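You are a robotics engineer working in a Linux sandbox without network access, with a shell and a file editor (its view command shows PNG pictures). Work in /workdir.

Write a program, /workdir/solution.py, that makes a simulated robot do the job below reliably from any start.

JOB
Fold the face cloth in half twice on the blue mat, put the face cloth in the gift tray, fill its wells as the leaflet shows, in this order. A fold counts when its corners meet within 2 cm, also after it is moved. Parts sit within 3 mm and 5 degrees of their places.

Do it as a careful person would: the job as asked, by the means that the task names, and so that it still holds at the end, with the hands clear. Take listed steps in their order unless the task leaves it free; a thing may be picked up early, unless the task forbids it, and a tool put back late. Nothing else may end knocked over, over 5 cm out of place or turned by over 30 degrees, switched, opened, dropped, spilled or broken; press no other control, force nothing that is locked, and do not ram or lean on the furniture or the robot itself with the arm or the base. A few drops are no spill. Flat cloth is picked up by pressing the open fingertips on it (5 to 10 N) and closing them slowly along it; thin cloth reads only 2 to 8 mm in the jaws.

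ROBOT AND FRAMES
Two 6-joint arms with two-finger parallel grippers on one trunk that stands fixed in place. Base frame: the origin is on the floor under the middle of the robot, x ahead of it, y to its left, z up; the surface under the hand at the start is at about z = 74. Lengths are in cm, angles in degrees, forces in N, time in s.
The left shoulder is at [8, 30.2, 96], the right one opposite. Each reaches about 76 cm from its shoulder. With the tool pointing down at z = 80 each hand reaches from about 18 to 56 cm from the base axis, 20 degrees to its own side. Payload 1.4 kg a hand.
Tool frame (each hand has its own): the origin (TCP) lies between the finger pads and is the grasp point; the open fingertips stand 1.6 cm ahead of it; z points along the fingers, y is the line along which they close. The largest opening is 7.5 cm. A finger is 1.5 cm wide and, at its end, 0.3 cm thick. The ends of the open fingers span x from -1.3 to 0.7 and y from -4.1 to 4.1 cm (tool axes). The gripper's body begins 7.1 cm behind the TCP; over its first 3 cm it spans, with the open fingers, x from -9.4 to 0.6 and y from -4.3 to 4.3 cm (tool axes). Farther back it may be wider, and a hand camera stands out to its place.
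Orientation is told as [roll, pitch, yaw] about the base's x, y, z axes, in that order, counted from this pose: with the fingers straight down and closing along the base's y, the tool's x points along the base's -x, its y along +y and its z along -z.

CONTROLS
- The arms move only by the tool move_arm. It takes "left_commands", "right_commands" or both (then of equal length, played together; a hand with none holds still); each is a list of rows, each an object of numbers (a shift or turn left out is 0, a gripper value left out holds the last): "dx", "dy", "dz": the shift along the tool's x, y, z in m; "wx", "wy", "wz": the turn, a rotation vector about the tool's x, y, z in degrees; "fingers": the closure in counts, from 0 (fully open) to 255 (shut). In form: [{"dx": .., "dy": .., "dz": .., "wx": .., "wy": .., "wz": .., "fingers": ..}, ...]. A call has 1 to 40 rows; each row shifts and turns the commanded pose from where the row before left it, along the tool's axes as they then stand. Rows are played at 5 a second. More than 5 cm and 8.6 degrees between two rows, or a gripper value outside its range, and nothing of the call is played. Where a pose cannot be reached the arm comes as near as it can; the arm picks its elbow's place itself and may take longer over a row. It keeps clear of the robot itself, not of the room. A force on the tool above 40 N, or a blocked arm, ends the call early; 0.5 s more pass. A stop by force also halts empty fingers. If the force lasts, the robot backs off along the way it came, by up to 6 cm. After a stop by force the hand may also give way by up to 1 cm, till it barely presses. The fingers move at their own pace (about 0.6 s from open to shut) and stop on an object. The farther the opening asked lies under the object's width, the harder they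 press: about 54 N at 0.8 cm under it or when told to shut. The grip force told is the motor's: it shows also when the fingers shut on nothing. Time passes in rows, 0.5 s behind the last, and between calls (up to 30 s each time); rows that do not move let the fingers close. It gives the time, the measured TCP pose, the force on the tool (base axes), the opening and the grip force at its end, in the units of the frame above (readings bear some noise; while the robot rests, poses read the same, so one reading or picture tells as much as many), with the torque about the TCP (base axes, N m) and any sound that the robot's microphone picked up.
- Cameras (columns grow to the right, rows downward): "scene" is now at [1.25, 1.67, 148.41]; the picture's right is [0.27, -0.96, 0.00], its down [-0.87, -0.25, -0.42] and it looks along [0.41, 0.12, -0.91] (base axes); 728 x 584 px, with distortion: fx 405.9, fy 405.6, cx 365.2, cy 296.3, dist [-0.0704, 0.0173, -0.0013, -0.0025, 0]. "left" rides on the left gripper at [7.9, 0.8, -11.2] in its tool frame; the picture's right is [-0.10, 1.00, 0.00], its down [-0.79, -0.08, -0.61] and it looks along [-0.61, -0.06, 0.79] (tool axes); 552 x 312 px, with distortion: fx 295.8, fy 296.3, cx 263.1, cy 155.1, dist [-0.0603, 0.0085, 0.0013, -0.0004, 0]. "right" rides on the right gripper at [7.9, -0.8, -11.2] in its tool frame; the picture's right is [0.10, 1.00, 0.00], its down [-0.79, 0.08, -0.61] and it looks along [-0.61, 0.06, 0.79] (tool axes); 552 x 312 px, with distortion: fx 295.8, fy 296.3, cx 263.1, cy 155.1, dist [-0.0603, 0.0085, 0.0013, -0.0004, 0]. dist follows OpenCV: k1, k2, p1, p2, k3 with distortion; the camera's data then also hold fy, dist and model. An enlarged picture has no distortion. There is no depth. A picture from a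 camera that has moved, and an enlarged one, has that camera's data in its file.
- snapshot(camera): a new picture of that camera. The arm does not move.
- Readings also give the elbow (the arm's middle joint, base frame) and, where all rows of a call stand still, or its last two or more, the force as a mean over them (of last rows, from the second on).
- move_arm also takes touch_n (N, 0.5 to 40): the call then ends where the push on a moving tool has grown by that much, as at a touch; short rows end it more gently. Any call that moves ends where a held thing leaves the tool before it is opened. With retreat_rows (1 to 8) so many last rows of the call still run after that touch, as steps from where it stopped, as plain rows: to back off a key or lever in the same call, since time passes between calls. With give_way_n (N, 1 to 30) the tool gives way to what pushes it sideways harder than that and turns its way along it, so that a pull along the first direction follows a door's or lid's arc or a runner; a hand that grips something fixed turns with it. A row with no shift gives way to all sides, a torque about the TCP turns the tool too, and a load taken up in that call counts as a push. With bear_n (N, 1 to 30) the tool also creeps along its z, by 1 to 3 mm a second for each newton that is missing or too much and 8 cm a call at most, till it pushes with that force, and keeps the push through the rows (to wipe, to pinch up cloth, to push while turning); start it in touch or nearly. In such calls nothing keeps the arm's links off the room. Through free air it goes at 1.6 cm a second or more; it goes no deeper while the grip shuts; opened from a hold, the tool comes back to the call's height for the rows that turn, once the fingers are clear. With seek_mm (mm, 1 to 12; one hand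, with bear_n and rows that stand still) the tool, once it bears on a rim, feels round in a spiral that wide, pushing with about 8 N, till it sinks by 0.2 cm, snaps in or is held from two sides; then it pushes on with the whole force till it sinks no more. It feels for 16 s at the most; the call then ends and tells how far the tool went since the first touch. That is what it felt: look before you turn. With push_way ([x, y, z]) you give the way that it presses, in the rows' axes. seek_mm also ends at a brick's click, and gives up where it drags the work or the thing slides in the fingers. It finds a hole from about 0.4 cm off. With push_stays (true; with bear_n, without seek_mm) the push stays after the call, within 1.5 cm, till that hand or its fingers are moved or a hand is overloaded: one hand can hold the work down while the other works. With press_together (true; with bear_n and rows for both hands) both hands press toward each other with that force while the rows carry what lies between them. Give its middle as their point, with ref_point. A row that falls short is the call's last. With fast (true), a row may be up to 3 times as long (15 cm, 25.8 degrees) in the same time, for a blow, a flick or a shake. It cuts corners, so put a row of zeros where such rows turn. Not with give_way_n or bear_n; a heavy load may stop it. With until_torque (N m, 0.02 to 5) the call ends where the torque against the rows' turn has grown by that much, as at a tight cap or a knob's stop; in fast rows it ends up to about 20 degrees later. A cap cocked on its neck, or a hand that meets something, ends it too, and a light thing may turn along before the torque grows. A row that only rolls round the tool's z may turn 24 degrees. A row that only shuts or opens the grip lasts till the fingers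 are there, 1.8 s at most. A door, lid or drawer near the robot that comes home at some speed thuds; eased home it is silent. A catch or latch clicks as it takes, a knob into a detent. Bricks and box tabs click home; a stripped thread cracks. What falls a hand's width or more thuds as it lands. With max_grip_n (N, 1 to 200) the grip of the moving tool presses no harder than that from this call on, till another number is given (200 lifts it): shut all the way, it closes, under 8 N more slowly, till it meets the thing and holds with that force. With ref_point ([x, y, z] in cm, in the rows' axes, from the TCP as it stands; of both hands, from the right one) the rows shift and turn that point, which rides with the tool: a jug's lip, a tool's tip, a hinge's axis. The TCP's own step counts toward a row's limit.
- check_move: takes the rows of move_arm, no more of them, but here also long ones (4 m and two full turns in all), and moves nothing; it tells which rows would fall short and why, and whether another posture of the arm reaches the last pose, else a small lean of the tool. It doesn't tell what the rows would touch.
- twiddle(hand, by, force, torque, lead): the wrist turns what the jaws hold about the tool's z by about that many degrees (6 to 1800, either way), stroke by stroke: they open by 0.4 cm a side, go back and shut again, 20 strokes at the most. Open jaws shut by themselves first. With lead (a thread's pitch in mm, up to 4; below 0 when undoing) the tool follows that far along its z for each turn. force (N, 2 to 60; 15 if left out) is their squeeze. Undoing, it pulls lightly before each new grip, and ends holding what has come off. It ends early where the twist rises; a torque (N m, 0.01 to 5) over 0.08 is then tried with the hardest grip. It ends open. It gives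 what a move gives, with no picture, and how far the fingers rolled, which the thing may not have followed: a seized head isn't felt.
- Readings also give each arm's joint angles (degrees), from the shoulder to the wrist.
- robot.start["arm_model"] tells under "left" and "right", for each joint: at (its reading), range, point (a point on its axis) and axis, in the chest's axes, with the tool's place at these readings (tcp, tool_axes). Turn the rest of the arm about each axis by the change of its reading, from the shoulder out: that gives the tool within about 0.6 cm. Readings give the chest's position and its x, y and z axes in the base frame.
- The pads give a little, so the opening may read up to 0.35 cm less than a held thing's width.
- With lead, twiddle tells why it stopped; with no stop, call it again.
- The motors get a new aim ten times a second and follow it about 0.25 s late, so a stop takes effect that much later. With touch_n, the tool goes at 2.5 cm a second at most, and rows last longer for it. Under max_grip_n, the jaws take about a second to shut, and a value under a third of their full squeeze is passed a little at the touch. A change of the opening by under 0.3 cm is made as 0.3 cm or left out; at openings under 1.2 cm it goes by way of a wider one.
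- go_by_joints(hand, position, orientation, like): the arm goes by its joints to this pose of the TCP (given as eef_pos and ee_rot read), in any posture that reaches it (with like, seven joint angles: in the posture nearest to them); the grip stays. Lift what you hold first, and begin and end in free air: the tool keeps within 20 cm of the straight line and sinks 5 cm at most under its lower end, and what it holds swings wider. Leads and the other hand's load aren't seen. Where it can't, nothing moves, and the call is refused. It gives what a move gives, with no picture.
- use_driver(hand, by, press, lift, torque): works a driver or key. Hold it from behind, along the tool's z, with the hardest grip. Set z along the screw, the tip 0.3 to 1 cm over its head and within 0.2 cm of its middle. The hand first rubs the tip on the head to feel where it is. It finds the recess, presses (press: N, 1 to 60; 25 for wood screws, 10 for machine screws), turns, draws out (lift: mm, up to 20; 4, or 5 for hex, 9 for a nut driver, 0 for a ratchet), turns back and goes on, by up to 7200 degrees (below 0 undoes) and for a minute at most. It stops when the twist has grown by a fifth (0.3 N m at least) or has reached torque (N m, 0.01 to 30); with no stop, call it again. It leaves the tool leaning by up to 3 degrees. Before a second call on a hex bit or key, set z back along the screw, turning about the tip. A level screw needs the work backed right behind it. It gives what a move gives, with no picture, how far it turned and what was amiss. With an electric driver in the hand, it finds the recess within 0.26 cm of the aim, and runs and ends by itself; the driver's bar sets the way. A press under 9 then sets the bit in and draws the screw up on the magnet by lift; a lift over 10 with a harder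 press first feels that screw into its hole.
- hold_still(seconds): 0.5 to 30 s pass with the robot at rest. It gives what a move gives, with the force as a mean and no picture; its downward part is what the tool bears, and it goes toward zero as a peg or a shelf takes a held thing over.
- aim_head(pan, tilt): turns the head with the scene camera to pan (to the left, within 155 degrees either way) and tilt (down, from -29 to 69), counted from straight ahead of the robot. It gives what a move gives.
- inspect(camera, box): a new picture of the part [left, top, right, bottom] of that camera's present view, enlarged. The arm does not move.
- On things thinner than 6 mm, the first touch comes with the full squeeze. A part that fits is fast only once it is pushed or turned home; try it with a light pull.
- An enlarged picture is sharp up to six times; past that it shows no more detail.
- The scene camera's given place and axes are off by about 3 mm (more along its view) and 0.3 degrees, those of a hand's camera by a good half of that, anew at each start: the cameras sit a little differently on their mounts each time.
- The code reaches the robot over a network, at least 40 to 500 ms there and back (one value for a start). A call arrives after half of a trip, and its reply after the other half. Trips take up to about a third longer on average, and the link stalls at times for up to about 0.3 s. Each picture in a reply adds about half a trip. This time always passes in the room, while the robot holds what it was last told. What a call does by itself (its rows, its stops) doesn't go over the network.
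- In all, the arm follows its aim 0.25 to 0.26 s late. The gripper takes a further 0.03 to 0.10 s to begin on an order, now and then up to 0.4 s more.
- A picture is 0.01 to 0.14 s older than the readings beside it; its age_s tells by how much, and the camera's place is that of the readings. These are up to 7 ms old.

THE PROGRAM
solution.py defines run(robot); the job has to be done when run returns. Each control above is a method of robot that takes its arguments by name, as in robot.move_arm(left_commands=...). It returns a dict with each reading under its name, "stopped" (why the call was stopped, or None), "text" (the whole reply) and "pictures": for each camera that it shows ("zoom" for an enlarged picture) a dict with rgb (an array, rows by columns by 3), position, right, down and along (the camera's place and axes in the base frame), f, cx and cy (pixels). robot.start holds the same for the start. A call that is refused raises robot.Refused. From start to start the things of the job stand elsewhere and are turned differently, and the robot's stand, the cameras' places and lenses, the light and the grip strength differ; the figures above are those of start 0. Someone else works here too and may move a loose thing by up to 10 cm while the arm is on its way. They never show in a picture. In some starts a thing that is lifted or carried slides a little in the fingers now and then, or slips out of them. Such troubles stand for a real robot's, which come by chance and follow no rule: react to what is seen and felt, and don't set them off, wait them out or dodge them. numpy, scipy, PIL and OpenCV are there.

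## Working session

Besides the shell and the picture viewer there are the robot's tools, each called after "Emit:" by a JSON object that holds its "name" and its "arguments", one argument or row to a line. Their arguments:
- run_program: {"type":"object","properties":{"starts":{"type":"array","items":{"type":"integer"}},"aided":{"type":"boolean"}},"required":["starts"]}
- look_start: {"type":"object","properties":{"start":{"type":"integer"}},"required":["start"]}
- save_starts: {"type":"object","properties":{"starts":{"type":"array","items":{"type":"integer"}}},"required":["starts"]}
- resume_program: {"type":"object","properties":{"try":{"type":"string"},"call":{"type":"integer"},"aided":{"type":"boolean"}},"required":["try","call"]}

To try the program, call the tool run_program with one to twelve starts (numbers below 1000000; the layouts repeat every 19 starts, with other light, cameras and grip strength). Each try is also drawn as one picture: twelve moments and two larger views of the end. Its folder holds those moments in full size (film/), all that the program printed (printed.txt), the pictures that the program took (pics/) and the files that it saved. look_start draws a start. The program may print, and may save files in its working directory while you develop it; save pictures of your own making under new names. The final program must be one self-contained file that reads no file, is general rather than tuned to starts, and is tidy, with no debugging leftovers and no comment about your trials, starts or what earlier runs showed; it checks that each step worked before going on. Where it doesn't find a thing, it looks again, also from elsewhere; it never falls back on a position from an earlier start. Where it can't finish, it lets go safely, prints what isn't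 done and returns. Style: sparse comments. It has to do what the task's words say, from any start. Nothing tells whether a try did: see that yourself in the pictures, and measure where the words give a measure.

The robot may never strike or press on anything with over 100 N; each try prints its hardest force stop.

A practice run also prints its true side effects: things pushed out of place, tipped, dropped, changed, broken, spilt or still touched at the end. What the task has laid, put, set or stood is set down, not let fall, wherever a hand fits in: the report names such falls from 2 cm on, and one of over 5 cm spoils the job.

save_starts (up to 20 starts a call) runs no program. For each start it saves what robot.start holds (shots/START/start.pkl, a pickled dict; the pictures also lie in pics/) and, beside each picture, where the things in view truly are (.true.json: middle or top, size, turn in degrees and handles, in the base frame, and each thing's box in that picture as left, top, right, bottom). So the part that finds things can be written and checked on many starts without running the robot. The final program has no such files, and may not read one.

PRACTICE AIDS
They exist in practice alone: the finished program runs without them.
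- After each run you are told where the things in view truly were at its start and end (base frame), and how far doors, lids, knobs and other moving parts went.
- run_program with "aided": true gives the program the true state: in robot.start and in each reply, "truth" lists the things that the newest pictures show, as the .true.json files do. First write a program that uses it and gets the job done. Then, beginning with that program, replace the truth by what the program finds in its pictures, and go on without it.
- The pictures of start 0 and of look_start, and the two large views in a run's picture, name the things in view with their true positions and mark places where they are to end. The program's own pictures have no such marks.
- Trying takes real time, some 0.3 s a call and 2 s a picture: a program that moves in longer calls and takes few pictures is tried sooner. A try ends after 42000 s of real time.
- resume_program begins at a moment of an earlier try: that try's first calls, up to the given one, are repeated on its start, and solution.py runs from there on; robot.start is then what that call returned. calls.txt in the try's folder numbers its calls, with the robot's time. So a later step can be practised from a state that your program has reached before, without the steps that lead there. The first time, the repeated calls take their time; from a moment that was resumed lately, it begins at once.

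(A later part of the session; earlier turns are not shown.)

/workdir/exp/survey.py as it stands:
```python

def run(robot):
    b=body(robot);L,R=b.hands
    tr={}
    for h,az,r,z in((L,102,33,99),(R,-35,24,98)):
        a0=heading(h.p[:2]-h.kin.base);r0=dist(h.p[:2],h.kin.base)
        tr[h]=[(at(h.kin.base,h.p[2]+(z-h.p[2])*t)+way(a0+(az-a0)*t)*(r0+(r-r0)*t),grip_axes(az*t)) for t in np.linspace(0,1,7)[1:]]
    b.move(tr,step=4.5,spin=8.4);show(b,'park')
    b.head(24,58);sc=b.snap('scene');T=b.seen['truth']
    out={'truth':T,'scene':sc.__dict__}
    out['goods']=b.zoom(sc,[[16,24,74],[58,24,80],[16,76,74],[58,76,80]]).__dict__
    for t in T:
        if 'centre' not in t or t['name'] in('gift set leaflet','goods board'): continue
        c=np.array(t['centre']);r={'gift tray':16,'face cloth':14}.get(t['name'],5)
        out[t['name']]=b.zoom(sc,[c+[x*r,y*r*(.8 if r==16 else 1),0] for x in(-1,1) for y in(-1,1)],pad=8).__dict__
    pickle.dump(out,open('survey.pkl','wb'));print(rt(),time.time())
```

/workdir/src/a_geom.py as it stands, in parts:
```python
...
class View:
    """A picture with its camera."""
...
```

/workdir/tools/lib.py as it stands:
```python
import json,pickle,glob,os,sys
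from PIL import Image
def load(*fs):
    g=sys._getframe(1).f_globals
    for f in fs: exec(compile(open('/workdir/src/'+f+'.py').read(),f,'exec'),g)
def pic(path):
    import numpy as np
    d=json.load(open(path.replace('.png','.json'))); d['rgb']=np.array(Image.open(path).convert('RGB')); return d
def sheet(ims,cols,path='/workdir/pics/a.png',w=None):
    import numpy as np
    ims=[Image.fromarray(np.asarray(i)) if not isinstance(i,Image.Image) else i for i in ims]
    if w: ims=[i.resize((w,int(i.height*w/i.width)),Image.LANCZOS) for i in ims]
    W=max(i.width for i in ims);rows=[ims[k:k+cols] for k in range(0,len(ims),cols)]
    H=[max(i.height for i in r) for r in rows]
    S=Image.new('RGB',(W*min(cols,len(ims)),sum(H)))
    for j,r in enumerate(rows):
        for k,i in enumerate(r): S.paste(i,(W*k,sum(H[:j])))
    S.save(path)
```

Emit:
{"name": "run_program", "arguments": {
  "starts": [0,1,2,3,4,5,6,7,8,9],
  "aided": true
}}

```text
start 0: the program ran to its end; ended at 9 s after 11 calls; force stops 0; side effects: none; picture: runs/011_start0/film.png
truly, at the start (base frame, cm): face cloth middle [45.6, 27.1, 76.1], its own corners [[46.9, 34.5, 74.4], [40.1, 27.3, 74.3], [44.8, 13.0, 74.3], [54.4, 34.1, 74.4]], 34% lying open; blue mat top [57.2, 22.0, 74.0], turned 90.0 degrees; gift tray top [37.0, -9.7, 74.5], turned 95.0 degrees; gift tray middle [43.5, -9.1, 75.4], turned -85.0 degrees; bath oil bottle middle [40.7, 49.9, 78.7], turned -36.0 degrees; balm tin middle [43.1, 42.6, 75.4], turned 86.0 degrees; bath fizzer middle [44.4, 63.6, 76.5], turned 33.0 degrees; lilac soap middle [51.5, 64.0, 77.2], turned -8.0 degrees; nail brush middle [48.8, 44.1, 76.2], turned -83.0 degrees; goods board middle [40.9, 57.4, 74.4], turned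 -93.0 degrees
truly, at the end (base frame, cm): face cloth middle [45.6, 27.1, 76.1], its own corners [[46.9, 34.5, 74.4], [40.1, 27.3, 74.3], [44.8, 13.0, 74.3], [54.4, 34.1, 74.4]], 34% lying open; blue mat top [57.2, 22.0, 74.0], turned 90.0 degrees; gift tray top [37.0, -9.7, 74.5], turned 95.0 degrees; gift tray middle [43.5, -9.1, 75.4], turned -85.0 degrees; bath oil bottle middle [40.7, 49.9, 78.7], turned -36.0 degrees; balm tin middle [43.1, 42.6, 75.4], turned 86.0 degrees; bath fizzer middle [44.4, 63.6, 76.5], turned 33.0 degrees; lilac soap middle [51.5, 64.0, 77.2], turned -8.0 degrees; nail brush middle [48.8, 44.1, 76.2], turned -83.0 degrees; teal t-shirt middle [42.2, -79.0, 76.2], its own corners (two of the hem, then the upper outer ends) [[37.1, -81.3, 74.3], [42.6, -78.4, 74.2], [45.4, -85.2, 74.1], [37.8, -67.5, 74.1]], the middle of its top edge [46.7, -75.5, 74.2], 22% lying open
park t=4  
      C [[46.9,34.5,74.4],[40.1,27.3,74.3],[44.8,13.0,74.3],[54.4,34.1,74.4]] open 0.34 top 79.8 
real 32 1798508264.489485

start 1: the program ran to its end; ended at 9 s after 12 calls; force stops 0; side effects: none; picture: runs/011_start1/film.png
truly, at the start (base frame, cm): face cloth middle [34.3, 17.5, 76.2], its own corners [[35.4, 25.1, 74.8], [28.9, 17.5, 74.3], [34.0, 3.3, 74.3], [42.2, 24.9, 74.4]], 33% lying open; blue mat top [52.2, 22.0, 74.0], turned 90.0 degrees; gift tray top [28.3, -13.9, 74.5], turned 93.0 degrees; gift tray middle [34.8, -13.6, 75.4], turned -87.0 degrees; bath oil bottle middle [30.9, 39.8, 77.8], turned 45.0 degrees; balm tin middle [29.3, 50.2, 76.3], turned 160.0 degrees; bath fizzer middle [21.6, 63.4, 76.5], turned 139.0 degrees; lilac soap middle [44.6, 64.3, 77.2], turned 126.0 degrees; nail brush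 middle [42.6, 43.8, 76.4], turned 56.0 degrees; goods board middle [33.0, 55.0, 74.4], turned -90.0 degrees
truly, at the end (base frame, cm): face cloth middle [34.3, 17.5, 76.2], its own corners [[35.4, 25.1, 74.8], [28.9, 17.5, 74.3], [34.0, 3.3, 74.3], [42.2, 24.9, 74.4]], 33% lying open; blue mat top [52.2, 22.0, 74.0], turned 90.0 degrees; gift tray top [28.3, -13.9, 74.5], turned 93.0 degrees; gift tray middle [34.8, -13.6, 75.4], turned -87.0 degrees; bath oil bottle middle [30.9, 39.8, 77.8], turned 45.0 degrees; balm tin middle [29.3, 50.2, 76.3], turned 160.0 degrees; bath fizzer middle [21.6, 63.4, 76.5], turned 139.0 degrees; lilac soap middle [44.6, 64.3, 77.2], turned 126.0 degrees; nail brush middle [42.6, 43.8, 76.4], turned 56.0 degrees; goods board middle [33.0, 55.0, 74.4], turned -90.0 degrees; teal t-shirt middle [37.2, -79.0, 76.2], its own corners (two of the hem, then the upper outer ends) [[32.1, -81.3, 74.3], [37.6, -78.4, 74.2], [40.4, -85.2, 74.1], [32.8, -67.5, 74.1]], the middle of its top edge [41.7, -75.5, 74.2], 22% lying open
park t=4  
      C [[35.4,25.1,74.8],[28.9,17.5,74.3],[34.0,3.3,74.3],[42.2,24.9,74.4]] open 0.33 top 79.9 
real 34 1798508225.616513

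start 2: the program ran to its end; ended at 7 s after 11 calls; force stops 0; side effects: none; picture: runs/011_start2/film.png
truly, at the start (base frame, cm): face cloth middle [37.6, 26.1, 76.2], its own corners [[39.1, 33.0, 74.3], [32.2, 25.8, 74.3], [38.3, 12.5, 74.8], [45.4, 33.9, 74.4]], 33% lying open; blue mat top [52.2, 32.0, 74.0], turned 90.0 degrees; gift tray top [26.8, 0.9, 74.5], turned 96.0 degrees; gift tray middle [33.3, 1.6, 75.4], turned -84.0 degrees; bath oil bottle middle [38.3, 64.4, 78.7], turned 126.0 degrees; balm tin middle [34.3, 51.0, 75.4], turned 40.0 degrees; bath fizzer middle [30.9, 69.9, 76.5], turned 87.0 degrees; lilac soap middle [42.8, 74.5, 77.2], turned -133.0 degrees; nail brush middle [28.9, 59.2, 76.6], turned 22.0 degrees; goods board middle [33.5, 64.6, 74.4], turned -85.0 degrees
truly, at the end (base frame, cm): face cloth middle [37.6, 26.1, 76.2], its own corners [[39.1, 33.0, 74.3], [32.2, 25.8, 74.3], [38.3, 12.5, 74.8], [45.4, 33.9, 74.4]], 33% lying open; blue mat top [52.2, 32.0, 74.0], turned 90.0 degrees; gift tray top [26.8, 0.9, 74.5], turned 96.0 degrees; gift tray middle [33.3, 1.6, 75.4], turned -84.0 degrees; bath oil bottle middle [38.3, 64.4, 78.7], turned 126.0 degrees; balm tin middle [34.3, 51.0, 75.4], turned 40.0 degrees; bath fizzer middle [30.9, 69.9, 76.5], turned 87.0 degrees; lilac soap middle [42.8, 74.5, 77.2], turned -133.0 degrees; nail brush middle [28.9, 59.2, 76.6], turned 22.0 degrees; teal t-shirt middle [37.2, -69.0, 76.2], its own corners (two of the hem, then the upper outer ends) [[32.2, -71.3, 74.3], [37.6, -68.4, 74.2], [40.5, -75.2, 74.1], [32.8, -57.5, 74.1]], the middle of its top edge [41.7, -65.5, 74.2], 22% lying open; goods board middle [33.5, 64.6, 74.4], turned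 -85.0 degrees
park t=4  
      C [[39.1,33.0,74.3],[32.2,25.8,74.3],[38.3,12.5,74.8],[45.4,33.9,74.4]] open 0.33 top 80.0 
real 29 1798508216.3279908

start 3: the program ran to its end; ended at 8 s after 11 calls; force stops 0; side effects: none; picture: runs/011_start3/film.png
truly, at the start (base frame, cm): face cloth middle [38.0, 17.7, 76.2], its own corners [[41.5, 24.7, 74.3], [33.3, 19.3, 74.3], [34.2, 3.9, 74.3], [48.1, 21.7, 74.5]], 33% lying open; blue mat top [52.2, 17.0, 74.0], turned 90.0 degrees; gift tray top [31.8, -14.4, 74.5], turned 75.0 degrees; gift tray middle [38.1, -16.0, 75.4], turned -105.0 degrees; bath oil bottle middle [28.8, 32.2, 77.8], turned -138.0 degrees; balm tin middle [24.7, 39.6, 76.0], turned 166.0 degrees; bath fizzer middle [33.1, 61.0, 76.1], turned 176.0 degrees; lilac soap middle [45.6, 55.7, 77.2], turned -45.0 degrees; nail brush middle [37.7, 32.6, 75.7], turned -44.0 degrees; goods board middle [33.0, 50.0, 74.4], turned -90.0 degrees
truly, at the end (base frame, cm): face cloth middle [38.0, 17.7, 76.2], its own corners [[41.5, 24.7, 74.3], [33.3, 19.3, 74.3], [34.2, 3.9, 74.3], [48.1, 21.7, 74.5]], 33% lying open; blue mat top [52.2, 17.0, 74.0], turned 90.0 degrees; gift tray top [31.8, -14.4, 74.5], turned 75.0 degrees; gift tray middle [38.1, -16.0, 75.4], turned -105.0 degrees; bath oil bottle middle [28.8, 32.2, 77.8], turned -138.0 degrees; balm tin middle [24.7, 39.6, 76.0], turned 166.0 degrees; bath fizzer middle [33.1, 61.0, 76.1], turned 176.0 degrees; lilac soap middle [45.6, 55.7, 77.2], turned -45.0 degrees; nail brush middle [37.7, 32.6, 75.7], turned -44.0 degrees
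park t=4  
      C [[41.5,24.7,74.3],[33.3,19.3,74.3],[34.2,3.9,74.3],[48.1,21.7,74.5]] open 0.33 top 79.8 
real 30 1798508220.58263

start 4: the program ran to its end; ended at 8 s after 11 calls; force stops 0; side effects: none; picture: runs/011_start4/film.png
truly, at the start (base frame, cm): face cloth middle [38.9, 7.5, 76.0], its own corners [[41.4, 14.5, 74.3], [33.5, 8.8, 74.3], [36.0, -6.7, 74.3], [49.2, 13.2, 74.4]], 35% lying open; blue mat top [52.2, 12.0, 74.0], turned 90.0 degrees; gift tray top [28.5, -19.0, 74.5], turned 98.0 degrees; gift tray middle [35.0, -18.1, 75.4], turned -82.0 degrees; bath oil bottle middle [27.9, 30.5, 77.8], turned 175.0 degrees; balm tin middle [36.3, 29.6, 75.4], turned -171.0 degrees; bath fizzer middle [40.6, 51.4, 76.5], turned -91.0 degrees; lilac soap middle [27.6, 53.6, 77.2], turned -163.0 degrees; nail brush middle [34.5, 36.7, 76.6], turned 157.0 degrees; goods board middle [35.8, 45.2, 74.4], turned -90.0 degrees; gift set leaflet middle [72.3, 11.9, 87.3], turned -108.0 degrees
truly, at the end (base frame, cm): face cloth middle [38.9, 7.5, 76.0], its own corners [[41.4, 14.5, 74.3], [33.5, 8.8, 74.3], [36.0, -6.7, 74.3], [49.2, 13.2, 74.4]], 35% lying open; blue mat top [52.2, 12.0, 74.0], turned 90.0 degrees; gift tray top [28.5, -19.0, 74.5], turned 98.0 degrees; gift tray middle [35.0, -18.1, 75.4], turned -82.0 degrees; bath oil bottle middle [27.9, 30.5, 77.8], turned 175.0 degrees; balm tin middle [36.3, 29.6, 75.4], turned -171.0 degrees; bath fizzer middle [40.6, 51.4, 76.5], turned -91.0 degrees; lilac soap middle [27.6, 53.6, 77.2], turned -163.0 degrees; nail brush middle [34.5, 36.7, 76.6], turned 157.0 degrees
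park t=4  
      C [[41.4,14.5,74.3],[33.5,8.8,74.3],[36.0,-6.7,74.3],[49.2,13.2,74.4]] open 0.35 top 79.8 
real 30 1798508262.8390362

start 5: the program ran to its end; ended at 9 s after 11 calls; force stops 0; side effects: none; picture: runs/011_start5/film.png
truly, at the start (base frame, cm): face cloth middle [34.0, 16.0, 76.2], its own corners [[36.6, 23.2, 74.4], [28.7, 16.7, 74.3], [31.8, 3.0, 76.2], [44.2, 21.4, 74.4]], 34% lying open; blue mat top [52.2, 22.0, 74.0], turned 90.0 degrees; gift tray top [32.3, -7.3, 74.5], turned 86.0 degrees; gift tray middle [38.8, -7.8, 75.4], turned -94.0 degrees; bath oil bottle middle [24.4, 37.4, 77.8], turned -69.0 degrees; balm tin middle [37.2, 38.7, 75.4], turned -76.0 degrees; bath fizzer middle [20.2, 68.6, 76.1], turned -158.0 degrees; lilac soap middle [41.8, 60.8, 77.2], turned -74.0 degrees; nail brush middle [43.9, 47.4, 76.6], turned 7.0 degrees; goods board middle [33.8, 57.7, 74.4], turned -98.0 degrees
truly, at the end (base frame, cm): face cloth middle [34.0, 16.0, 76.2], its own corners [[36.6, 23.2, 74.4], [28.7, 16.7, 74.3], [31.8, 3.0, 76.2], [44.2, 21.4, 74.4]], 34% lying open; blue mat top [52.2, 22.0, 74.0], turned 90.0 degrees; gift tray top [32.3, -7.3, 74.5], turned 86.0 degrees; gift tray middle [38.8, -7.8, 75.4], turned -94.0 degrees; bath oil bottle middle [24.4, 37.4, 77.8], turned -69.0 degrees; balm tin middle [37.2, 38.7, 75.4], turned -76.0 degrees; bath fizzer middle [20.2, 68.6, 76.1], turned -158.0 degrees; lilac soap middle [41.8, 60.8, 77.2], turned -74.0 degrees; nail brush middle [43.9, 47.4, 76.6], turned 7.0 degrees; teal t-shirt middle [37.2, -79.0, 76.2], its own corners (two of the hem, then the upper outer ends) [[32.1, -81.3, 74.3], [37.6, -78.4, 74.2], [40.4, -85.2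, 74.1], [32.8, -67.5, 74.1]], the middle of its top edge [41.7, -75.5, 74.2], 22% lying open; goods board middle [33.8, 57.7, 74.4], turned -98.0 degrees
park t=4  
      C [[36.6,23.2,74.4],[28.7,16.7,74.3],[31.8,3.0,76.2],[44.2,21.4,74.4]] open 0.34 top 79.8 
real 34 1798508224.5314615

start 6: the program ran to its end; ended at 8 s after 11 calls; force stops 0; side effects: none; picture: runs/011_start6/film.png
truly, at the start (base frame, cm): face cloth middle [38.9, 13.5, 76.2], its own corners [[39.0, 21.3, 74.7], [33.6, 13.0, 74.3], [41.7, -0.3, 74.3], [46.5, 21.3, 74.5]], 33% lying open; blue mat top [52.2, 12.0, 74.0], turned 90.0 degrees; gift tray top [30.9, -19.9, 74.5], turned 79.0 degrees; gift tray middle [37.2, -21.2, 75.4], turned -101.0 degrees; bath oil bottle middle [32.7, 29.2, 77.8], turned 142.0 degrees; balm tin middle [43.2, 27.7, 75.4], turned -120.0 degrees; bath fizzer middle [25.2, 49.8, 76.5], turned -57.0 degrees; lilac soap middle [39.6, 54.0, 77.2], turned -158.0 degrees; nail brush middle [43.1, 45.7, 76.6], turned 8.0 degrees; goods board middle [37.8, 46.6, 74.4], turned -83.0 degrees; gift set leaflet middle [73.3, 14.4, 87.3], turned -87.0 degrees
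truly, at the end (base frame, cm): face cloth middle [38.9, 13.5, 76.2], its own corners [[39.0, 21.3, 74.7], [33.6, 13.0, 74.3], [41.7, -0.3, 74.3], [46.5, 21.3, 74.5]], 33% lying open; blue mat top [52.2, 12.0, 74.0], turned 90.0 degrees; gift tray top [30.9, -19.9, 74.5], turned 79.0 degrees; gift tray middle [37.2, -21.2, 75.4], turned -101.0 degrees; bath oil bottle middle [32.7, 29.2, 77.8], turned 142.0 degrees; balm tin middle [43.2, 27.7, 75.4], turned -120.0 degrees; bath fizzer middle [25.2, 49.8, 76.5], turned -57.0 degrees; lilac soap middle [39.6, 54.0, 77.2], turned -158.0 degrees; nail brush middle [43.1, 45.7, 76.6], turned 8.0 degrees
park t=4  
      C [[39.0,21.3,74.7],[33.6,13.0,74.3],[41.7,-0.3,74.3],[46.5,21.3,74.5]] open 0.33 top 79.9 
real 29 1798508263.3346791

start 7: the program ran to its end; ended at 8 s after 11 calls; force stops 0; side effects: none; picture: runs/011_start7/film.png
truly, at the start (base frame, cm): face cloth middle [35.1, 10.2, 76.2], its own corners [[35.1, 17.6, 74.3], [30.1, 9.0, 74.3], [39.6, -3.3, 74.3], [41.7, 18.8, 74.4]], 33% lying open; blue mat top [52.2, 17.0, 74.0], turned 90.0 degrees; gift tray top [29.7, -16.2, 74.5], turned 91.0 degrees; gift tray middle [36.2, -16.1, 75.4], turned -89.0 degrees; bath oil bottle middle [37.0, 46.6, 78.7], turned 50.0 degrees; balm tin middle [39.7, 32.8, 75.4], turned -127.0 degrees; bath fizzer middle [46.6, 59.9, 76.1], turned 124.0 degrees; lilac soap middle [38.8, 58.1, 77.2], turned -35.0 degrees; nail brush middle [29.2, 39.3, 76.4], turned 116.0 degrees; goods board middle [35.3, 49.9, 74.4], turned -94.0 degrees
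truly, at the end (base frame, cm): face cloth middle [35.1, 10.2, 76.2], its own corners [[35.1, 17.6, 74.3], [30.1, 9.0, 74.3], [39.6, -3.3, 74.3], [41.7, 18.8, 74.4]], 33% lying open; blue mat top [52.2, 17.0, 74.0], turned 90.0 degrees; gift tray top [29.7, -16.2, 74.5], turned 91.0 degrees; gift tray middle [36.2, -16.1, 75.4], turned -89.0 degrees; bath oil bottle middle [37.0, 46.6, 78.7], turned 50.0 degrees; balm tin middle [39.7, 32.8, 75.4], turned -127.0 degrees; bath fizzer middle [46.6, 59.9, 76.1], turned 124.0 degrees; lilac soap middle [38.8, 58.1, 77.2], turned -35.0 degrees; nail brush middle [29.2, 39.3, 76.4], turned 116.0 degrees; goods board middle [35.3, 49.9, 74.4], turned -94.0 degrees
park t=4  
      C [[35.1,17.6,74.3],[30.1,9.0,74.3],[39.6,-3.3,74.3],[41.7,18.8,74.4]] open 0.33 top 79.9 
real 33 1798508265.2579744

start 8: the program ran to its end; ended at 8 s after 11 calls; force stops 0; side effects: none; picture: runs/011_start8/film.png
truly, at the start (base frame, cm): face cloth middle [34.2, 9.8, 76.2], its own corners [[36.8, 16.9, 74.8], [28.9, 10.5, 74.3], [31.7, -4.2, 74.3], [43.5, 15.4, 74.4]], 33% lying open; blue mat top [52.2, 12.0, 74.0], turned 90.0 degrees; gift tray top [32.2, -21.6, 74.5], turned 91.0 degrees; gift tray middle [38.7, -21.5, 75.4], turned -89.0 degrees; bath oil bottle middle [42.5, 29.4, 77.8], turned 71.0 degrees; balm tin middle [32.7, 27.6, 75.4], turned 137.0 degrees; bath fizzer middle [20.2, 55.8, 76.2], turned -132.0 degrees; lilac soap middle [43.5, 55.9, 77.0], turned -76.0 degrees; nail brush middle [24.9, 33.7, 76.3], turned -118.0 degrees; goods board middle [34.2, 45.4, 74.4], turned -91.0 degrees
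truly, at the end (base frame, cm): face cloth middle [34.2, 9.8, 76.2], its own corners [[36.8, 16.9, 74.8], [28.9, 10.5, 74.3], [31.7, -4.2, 74.3], [43.5, 15.4, 74.4]], 33% lying open; blue mat top [52.2, 12.0, 74.0], turned 90.0 degrees; gift tray top [32.2, -21.6, 74.5], turned 91.0 degrees; gift tray middle [38.7, -21.5, 75.4], turned -89.0 degrees; bath oil bottle middle [42.5, 29.4, 77.8], turned 71.0 degrees; balm tin middle [32.7, 27.6, 75.4], turned 137.0 degrees; bath fizzer middle [20.2, 55.8, 76.2], turned -132.0 degrees; lilac soap middle [43.5, 55.9, 77.0], turned -76.0 degrees; nail brush middle [24.9, 33.7, 76.3], turned -118.0 degrees
park t=4  
      C [[36.8,16.9,74.8],[28.9,10.5,74.3],[31.7,-4.2,74.3],[43.5,15.4,74.4]] open 0.33 top 80.0 
real 32 1798508223.5598874

start 9: the program ran to its end; ended at 10 s after 12 calls; force stops 0; side effects: none; picture: runs/011_start9/film.png
truly, at the start (base frame, cm): face cloth middle [39.0, 22.8, 76.0], its own corners [[40.0, 30.3, 74.4], [33.3, 22.9, 74.3], [39.5, 8.5, 74.3], [47.5, 30.5, 74.4]], 35% lying open; blue mat top [52.2, 27.0, 74.0], turned 90.0 degrees; gift tray top [29.3, -0.3, 74.5], turned 70.0 degrees; gift tray middle [35.4, -2.5, 75.4], turned -110.0 degrees; bath oil bottle middle [41.9, 60.7, 78.7], turned 41.0 degrees; balm tin middle [44.7, 43.9, 75.4], turned -49.0 degrees; bath fizzer middle [18.1, 61.1, 76.1], turned 58.0 degrees; lilac soap middle [29.8, 70.7, 77.0], turned 80.0 degrees; nail brush middle [31.8, 53.6, 76.6], turned 55.0 degrees; goods board middle [33.0, 60.0, 74.4], turned -90.0 degrees
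truly, at the end (base frame, cm): face cloth middle [39.0, 22.8, 76.0], its own corners [[40.0, 30.3, 74.4], [33.3, 22.9, 74.3], [39.5, 8.5, 74.3], [47.5, 30.5, 74.4]], 35% lying open; blue mat top [52.2, 27.0, 74.0], turned 90.0 degrees; gift tray top [29.3, -0.3, 74.5], turned 70.0 degrees; gift tray middle [35.4, -2.5, 75.4], turned -110.0 degrees; bath oil bottle middle [41.9, 60.7, 78.7], turned 41.0 degrees; balm tin middle [44.7, 43.9, 75.4], turned -49.0 degrees; bath fizzer middle [18.1, 61.1, 76.1], turned 58.0 degrees; lilac soap middle [29.8, 70.7, 77.0], turned 80.0 degrees; nail brush middle [31.8, 53.6, 76.6], turned 55.0 degrees; teal t-shirt middle [37.2, -74.0, 76.2], its own corners (two of the hem, then the upper outer ends) [[32.2, -76.3, 74.3], [37.6, -73.4, 74.2], [40.5, -80.2, 74.1], [32.8, -62.5, 74.1]], the middle of its top edge [41.7, -70.5, 74.2], 22% lying open; goods board middle [33.0, 60.0, 74.4], turned -90.0 degrees
park t=4  
      C [[40.0,30.3,74.4],[33.3,22.9,74.3],[39.5,8.5,74.3],[47.5,30.5,74.4]] open 0.35 top 79.8 
real 36 1798508227.102724
```

```bash
cd /workdir; ls runs
```

```text
002_start1
003_start0
004_start0
005_start0
006_start8
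007_start8
008_start8
009_start8
010_start8
011_start0
011_start1
011_start2
011_start3
011_start4
011_start5
011_start6
011_start7
011_start8
011_start9
```

```bash
cd /workdir; mkdir -p data; for s in 0 1 2 3 4 5 6 7 8 9; do cp runs/011_start$s/survey.pkl data/survey$s.pkl; done
cat >> tools/lib.py <<'E'
def asview(d,V):
    v=V.__new__(V); v.__dict__.update(d); return v
E
python3 - <<'E'
import sys; sys.path.insert(0,'tools')
from lib import *
S=[pickle.load(open(f'data/survey{s}.pkl','rb')) for s in range(10)]
sheet([S[s][k]['rgb'] for k in('scene','goods','face cloth') for s in (1,5,8,9)],4,w=480)
E
```

```text
(no output)
```

View /workdir/pics/a.png

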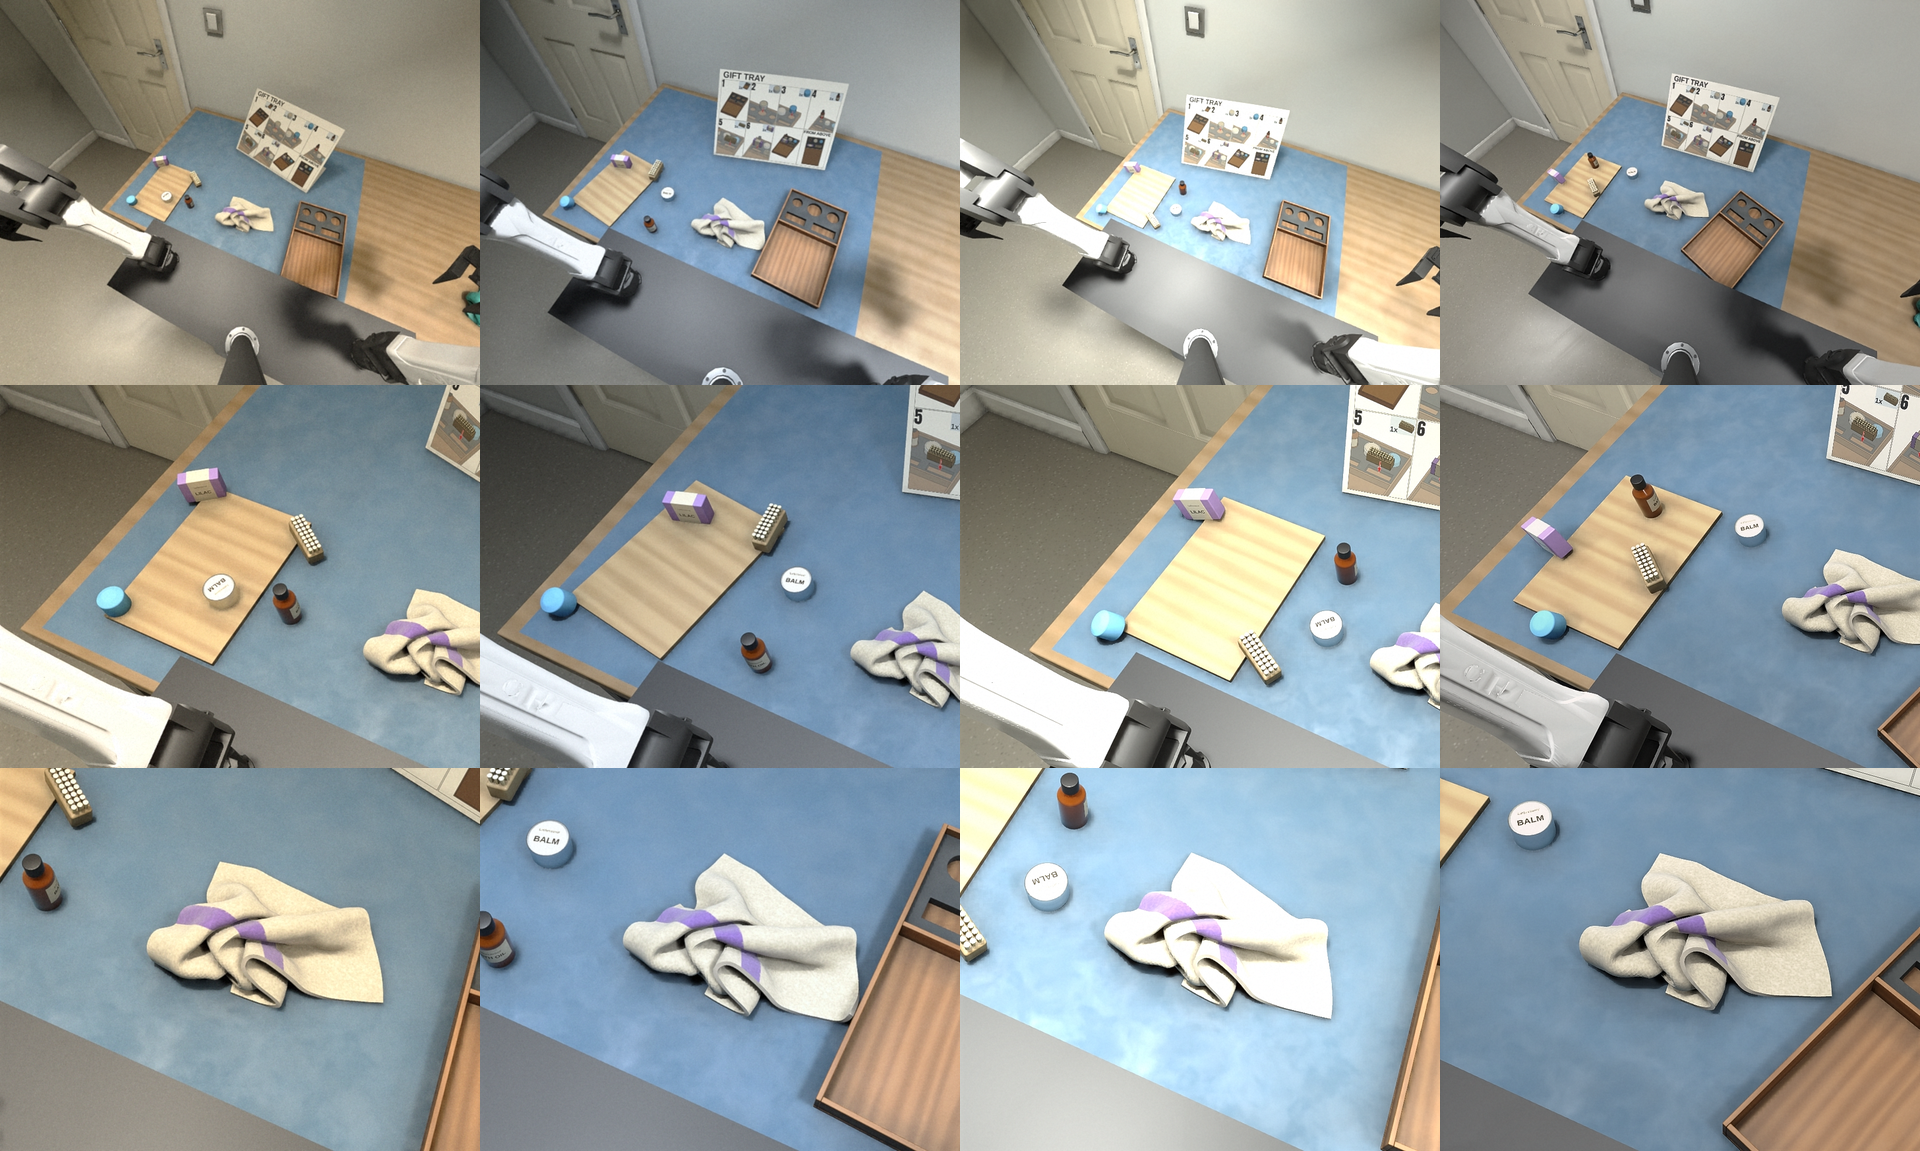

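```bash
cd /workdir && ls -la && ls src exp tools data runs && nproc && free -g
```

```text
total 68
drwxr-xr-x 11 agent agent  4096 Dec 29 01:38 .
drwxr-xr-x 22 root  root   4096 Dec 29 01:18 ..
drwxr-xr-x  2 agent agent  4096 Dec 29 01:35 __pycache__
drwxr-xr-x  2 agent agent  4096 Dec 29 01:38 data
drwxr-xr-x  2 agent agent  4096 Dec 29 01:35 exp
drwxr-xr-x  2 agent agent  4096 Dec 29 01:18 pics
drwxr-xr-x 21 agent agent  4096 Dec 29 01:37 runs
drwxr-xr-x 21 agent agent  4096 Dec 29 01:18 shots
-rw-r--r--  1 agent agent 15041 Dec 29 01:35 solution.py
drwxr-xr-x  2 agent agent  4096 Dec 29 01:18 src
drwxr-xr-x  3 agent agent  4096 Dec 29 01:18 start0
-rw-r--r--  1 agent agent   542 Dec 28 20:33 tab.py
drwxr-xr-x  2 agent agent  4096 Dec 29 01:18 tools
data:
survey0.pkl
survey1.pkl
survey2.pkl
survey3.pkl
survey4.pkl
survey5.pkl
survey6.pkl
survey7.pkl
survey8.pkl
survey9.pkl

exp:
common.py
e1.py
e2.py
e3.py
e4.py
e5.py
survey.py

runs:
002_start1
003_start0
004_start0
005_start0
006_start8
007_start8
008_start8
009_start8
010_start8
011_start0
011_start1
011_start2
011_start3
011_start4
011_start5
011_start6
011_start7
011_start8
011_start9

src:
a_geom.py
b_kin.py
c_motion.py

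tools:
build.sh
lib.py
sh.py
t1.py
t2.py
t3.py
t4.py
2
               total        used        free      shared  buff/cache   available
Mem:               3           0           3           0           0           3
Swap:              0           0           0
```

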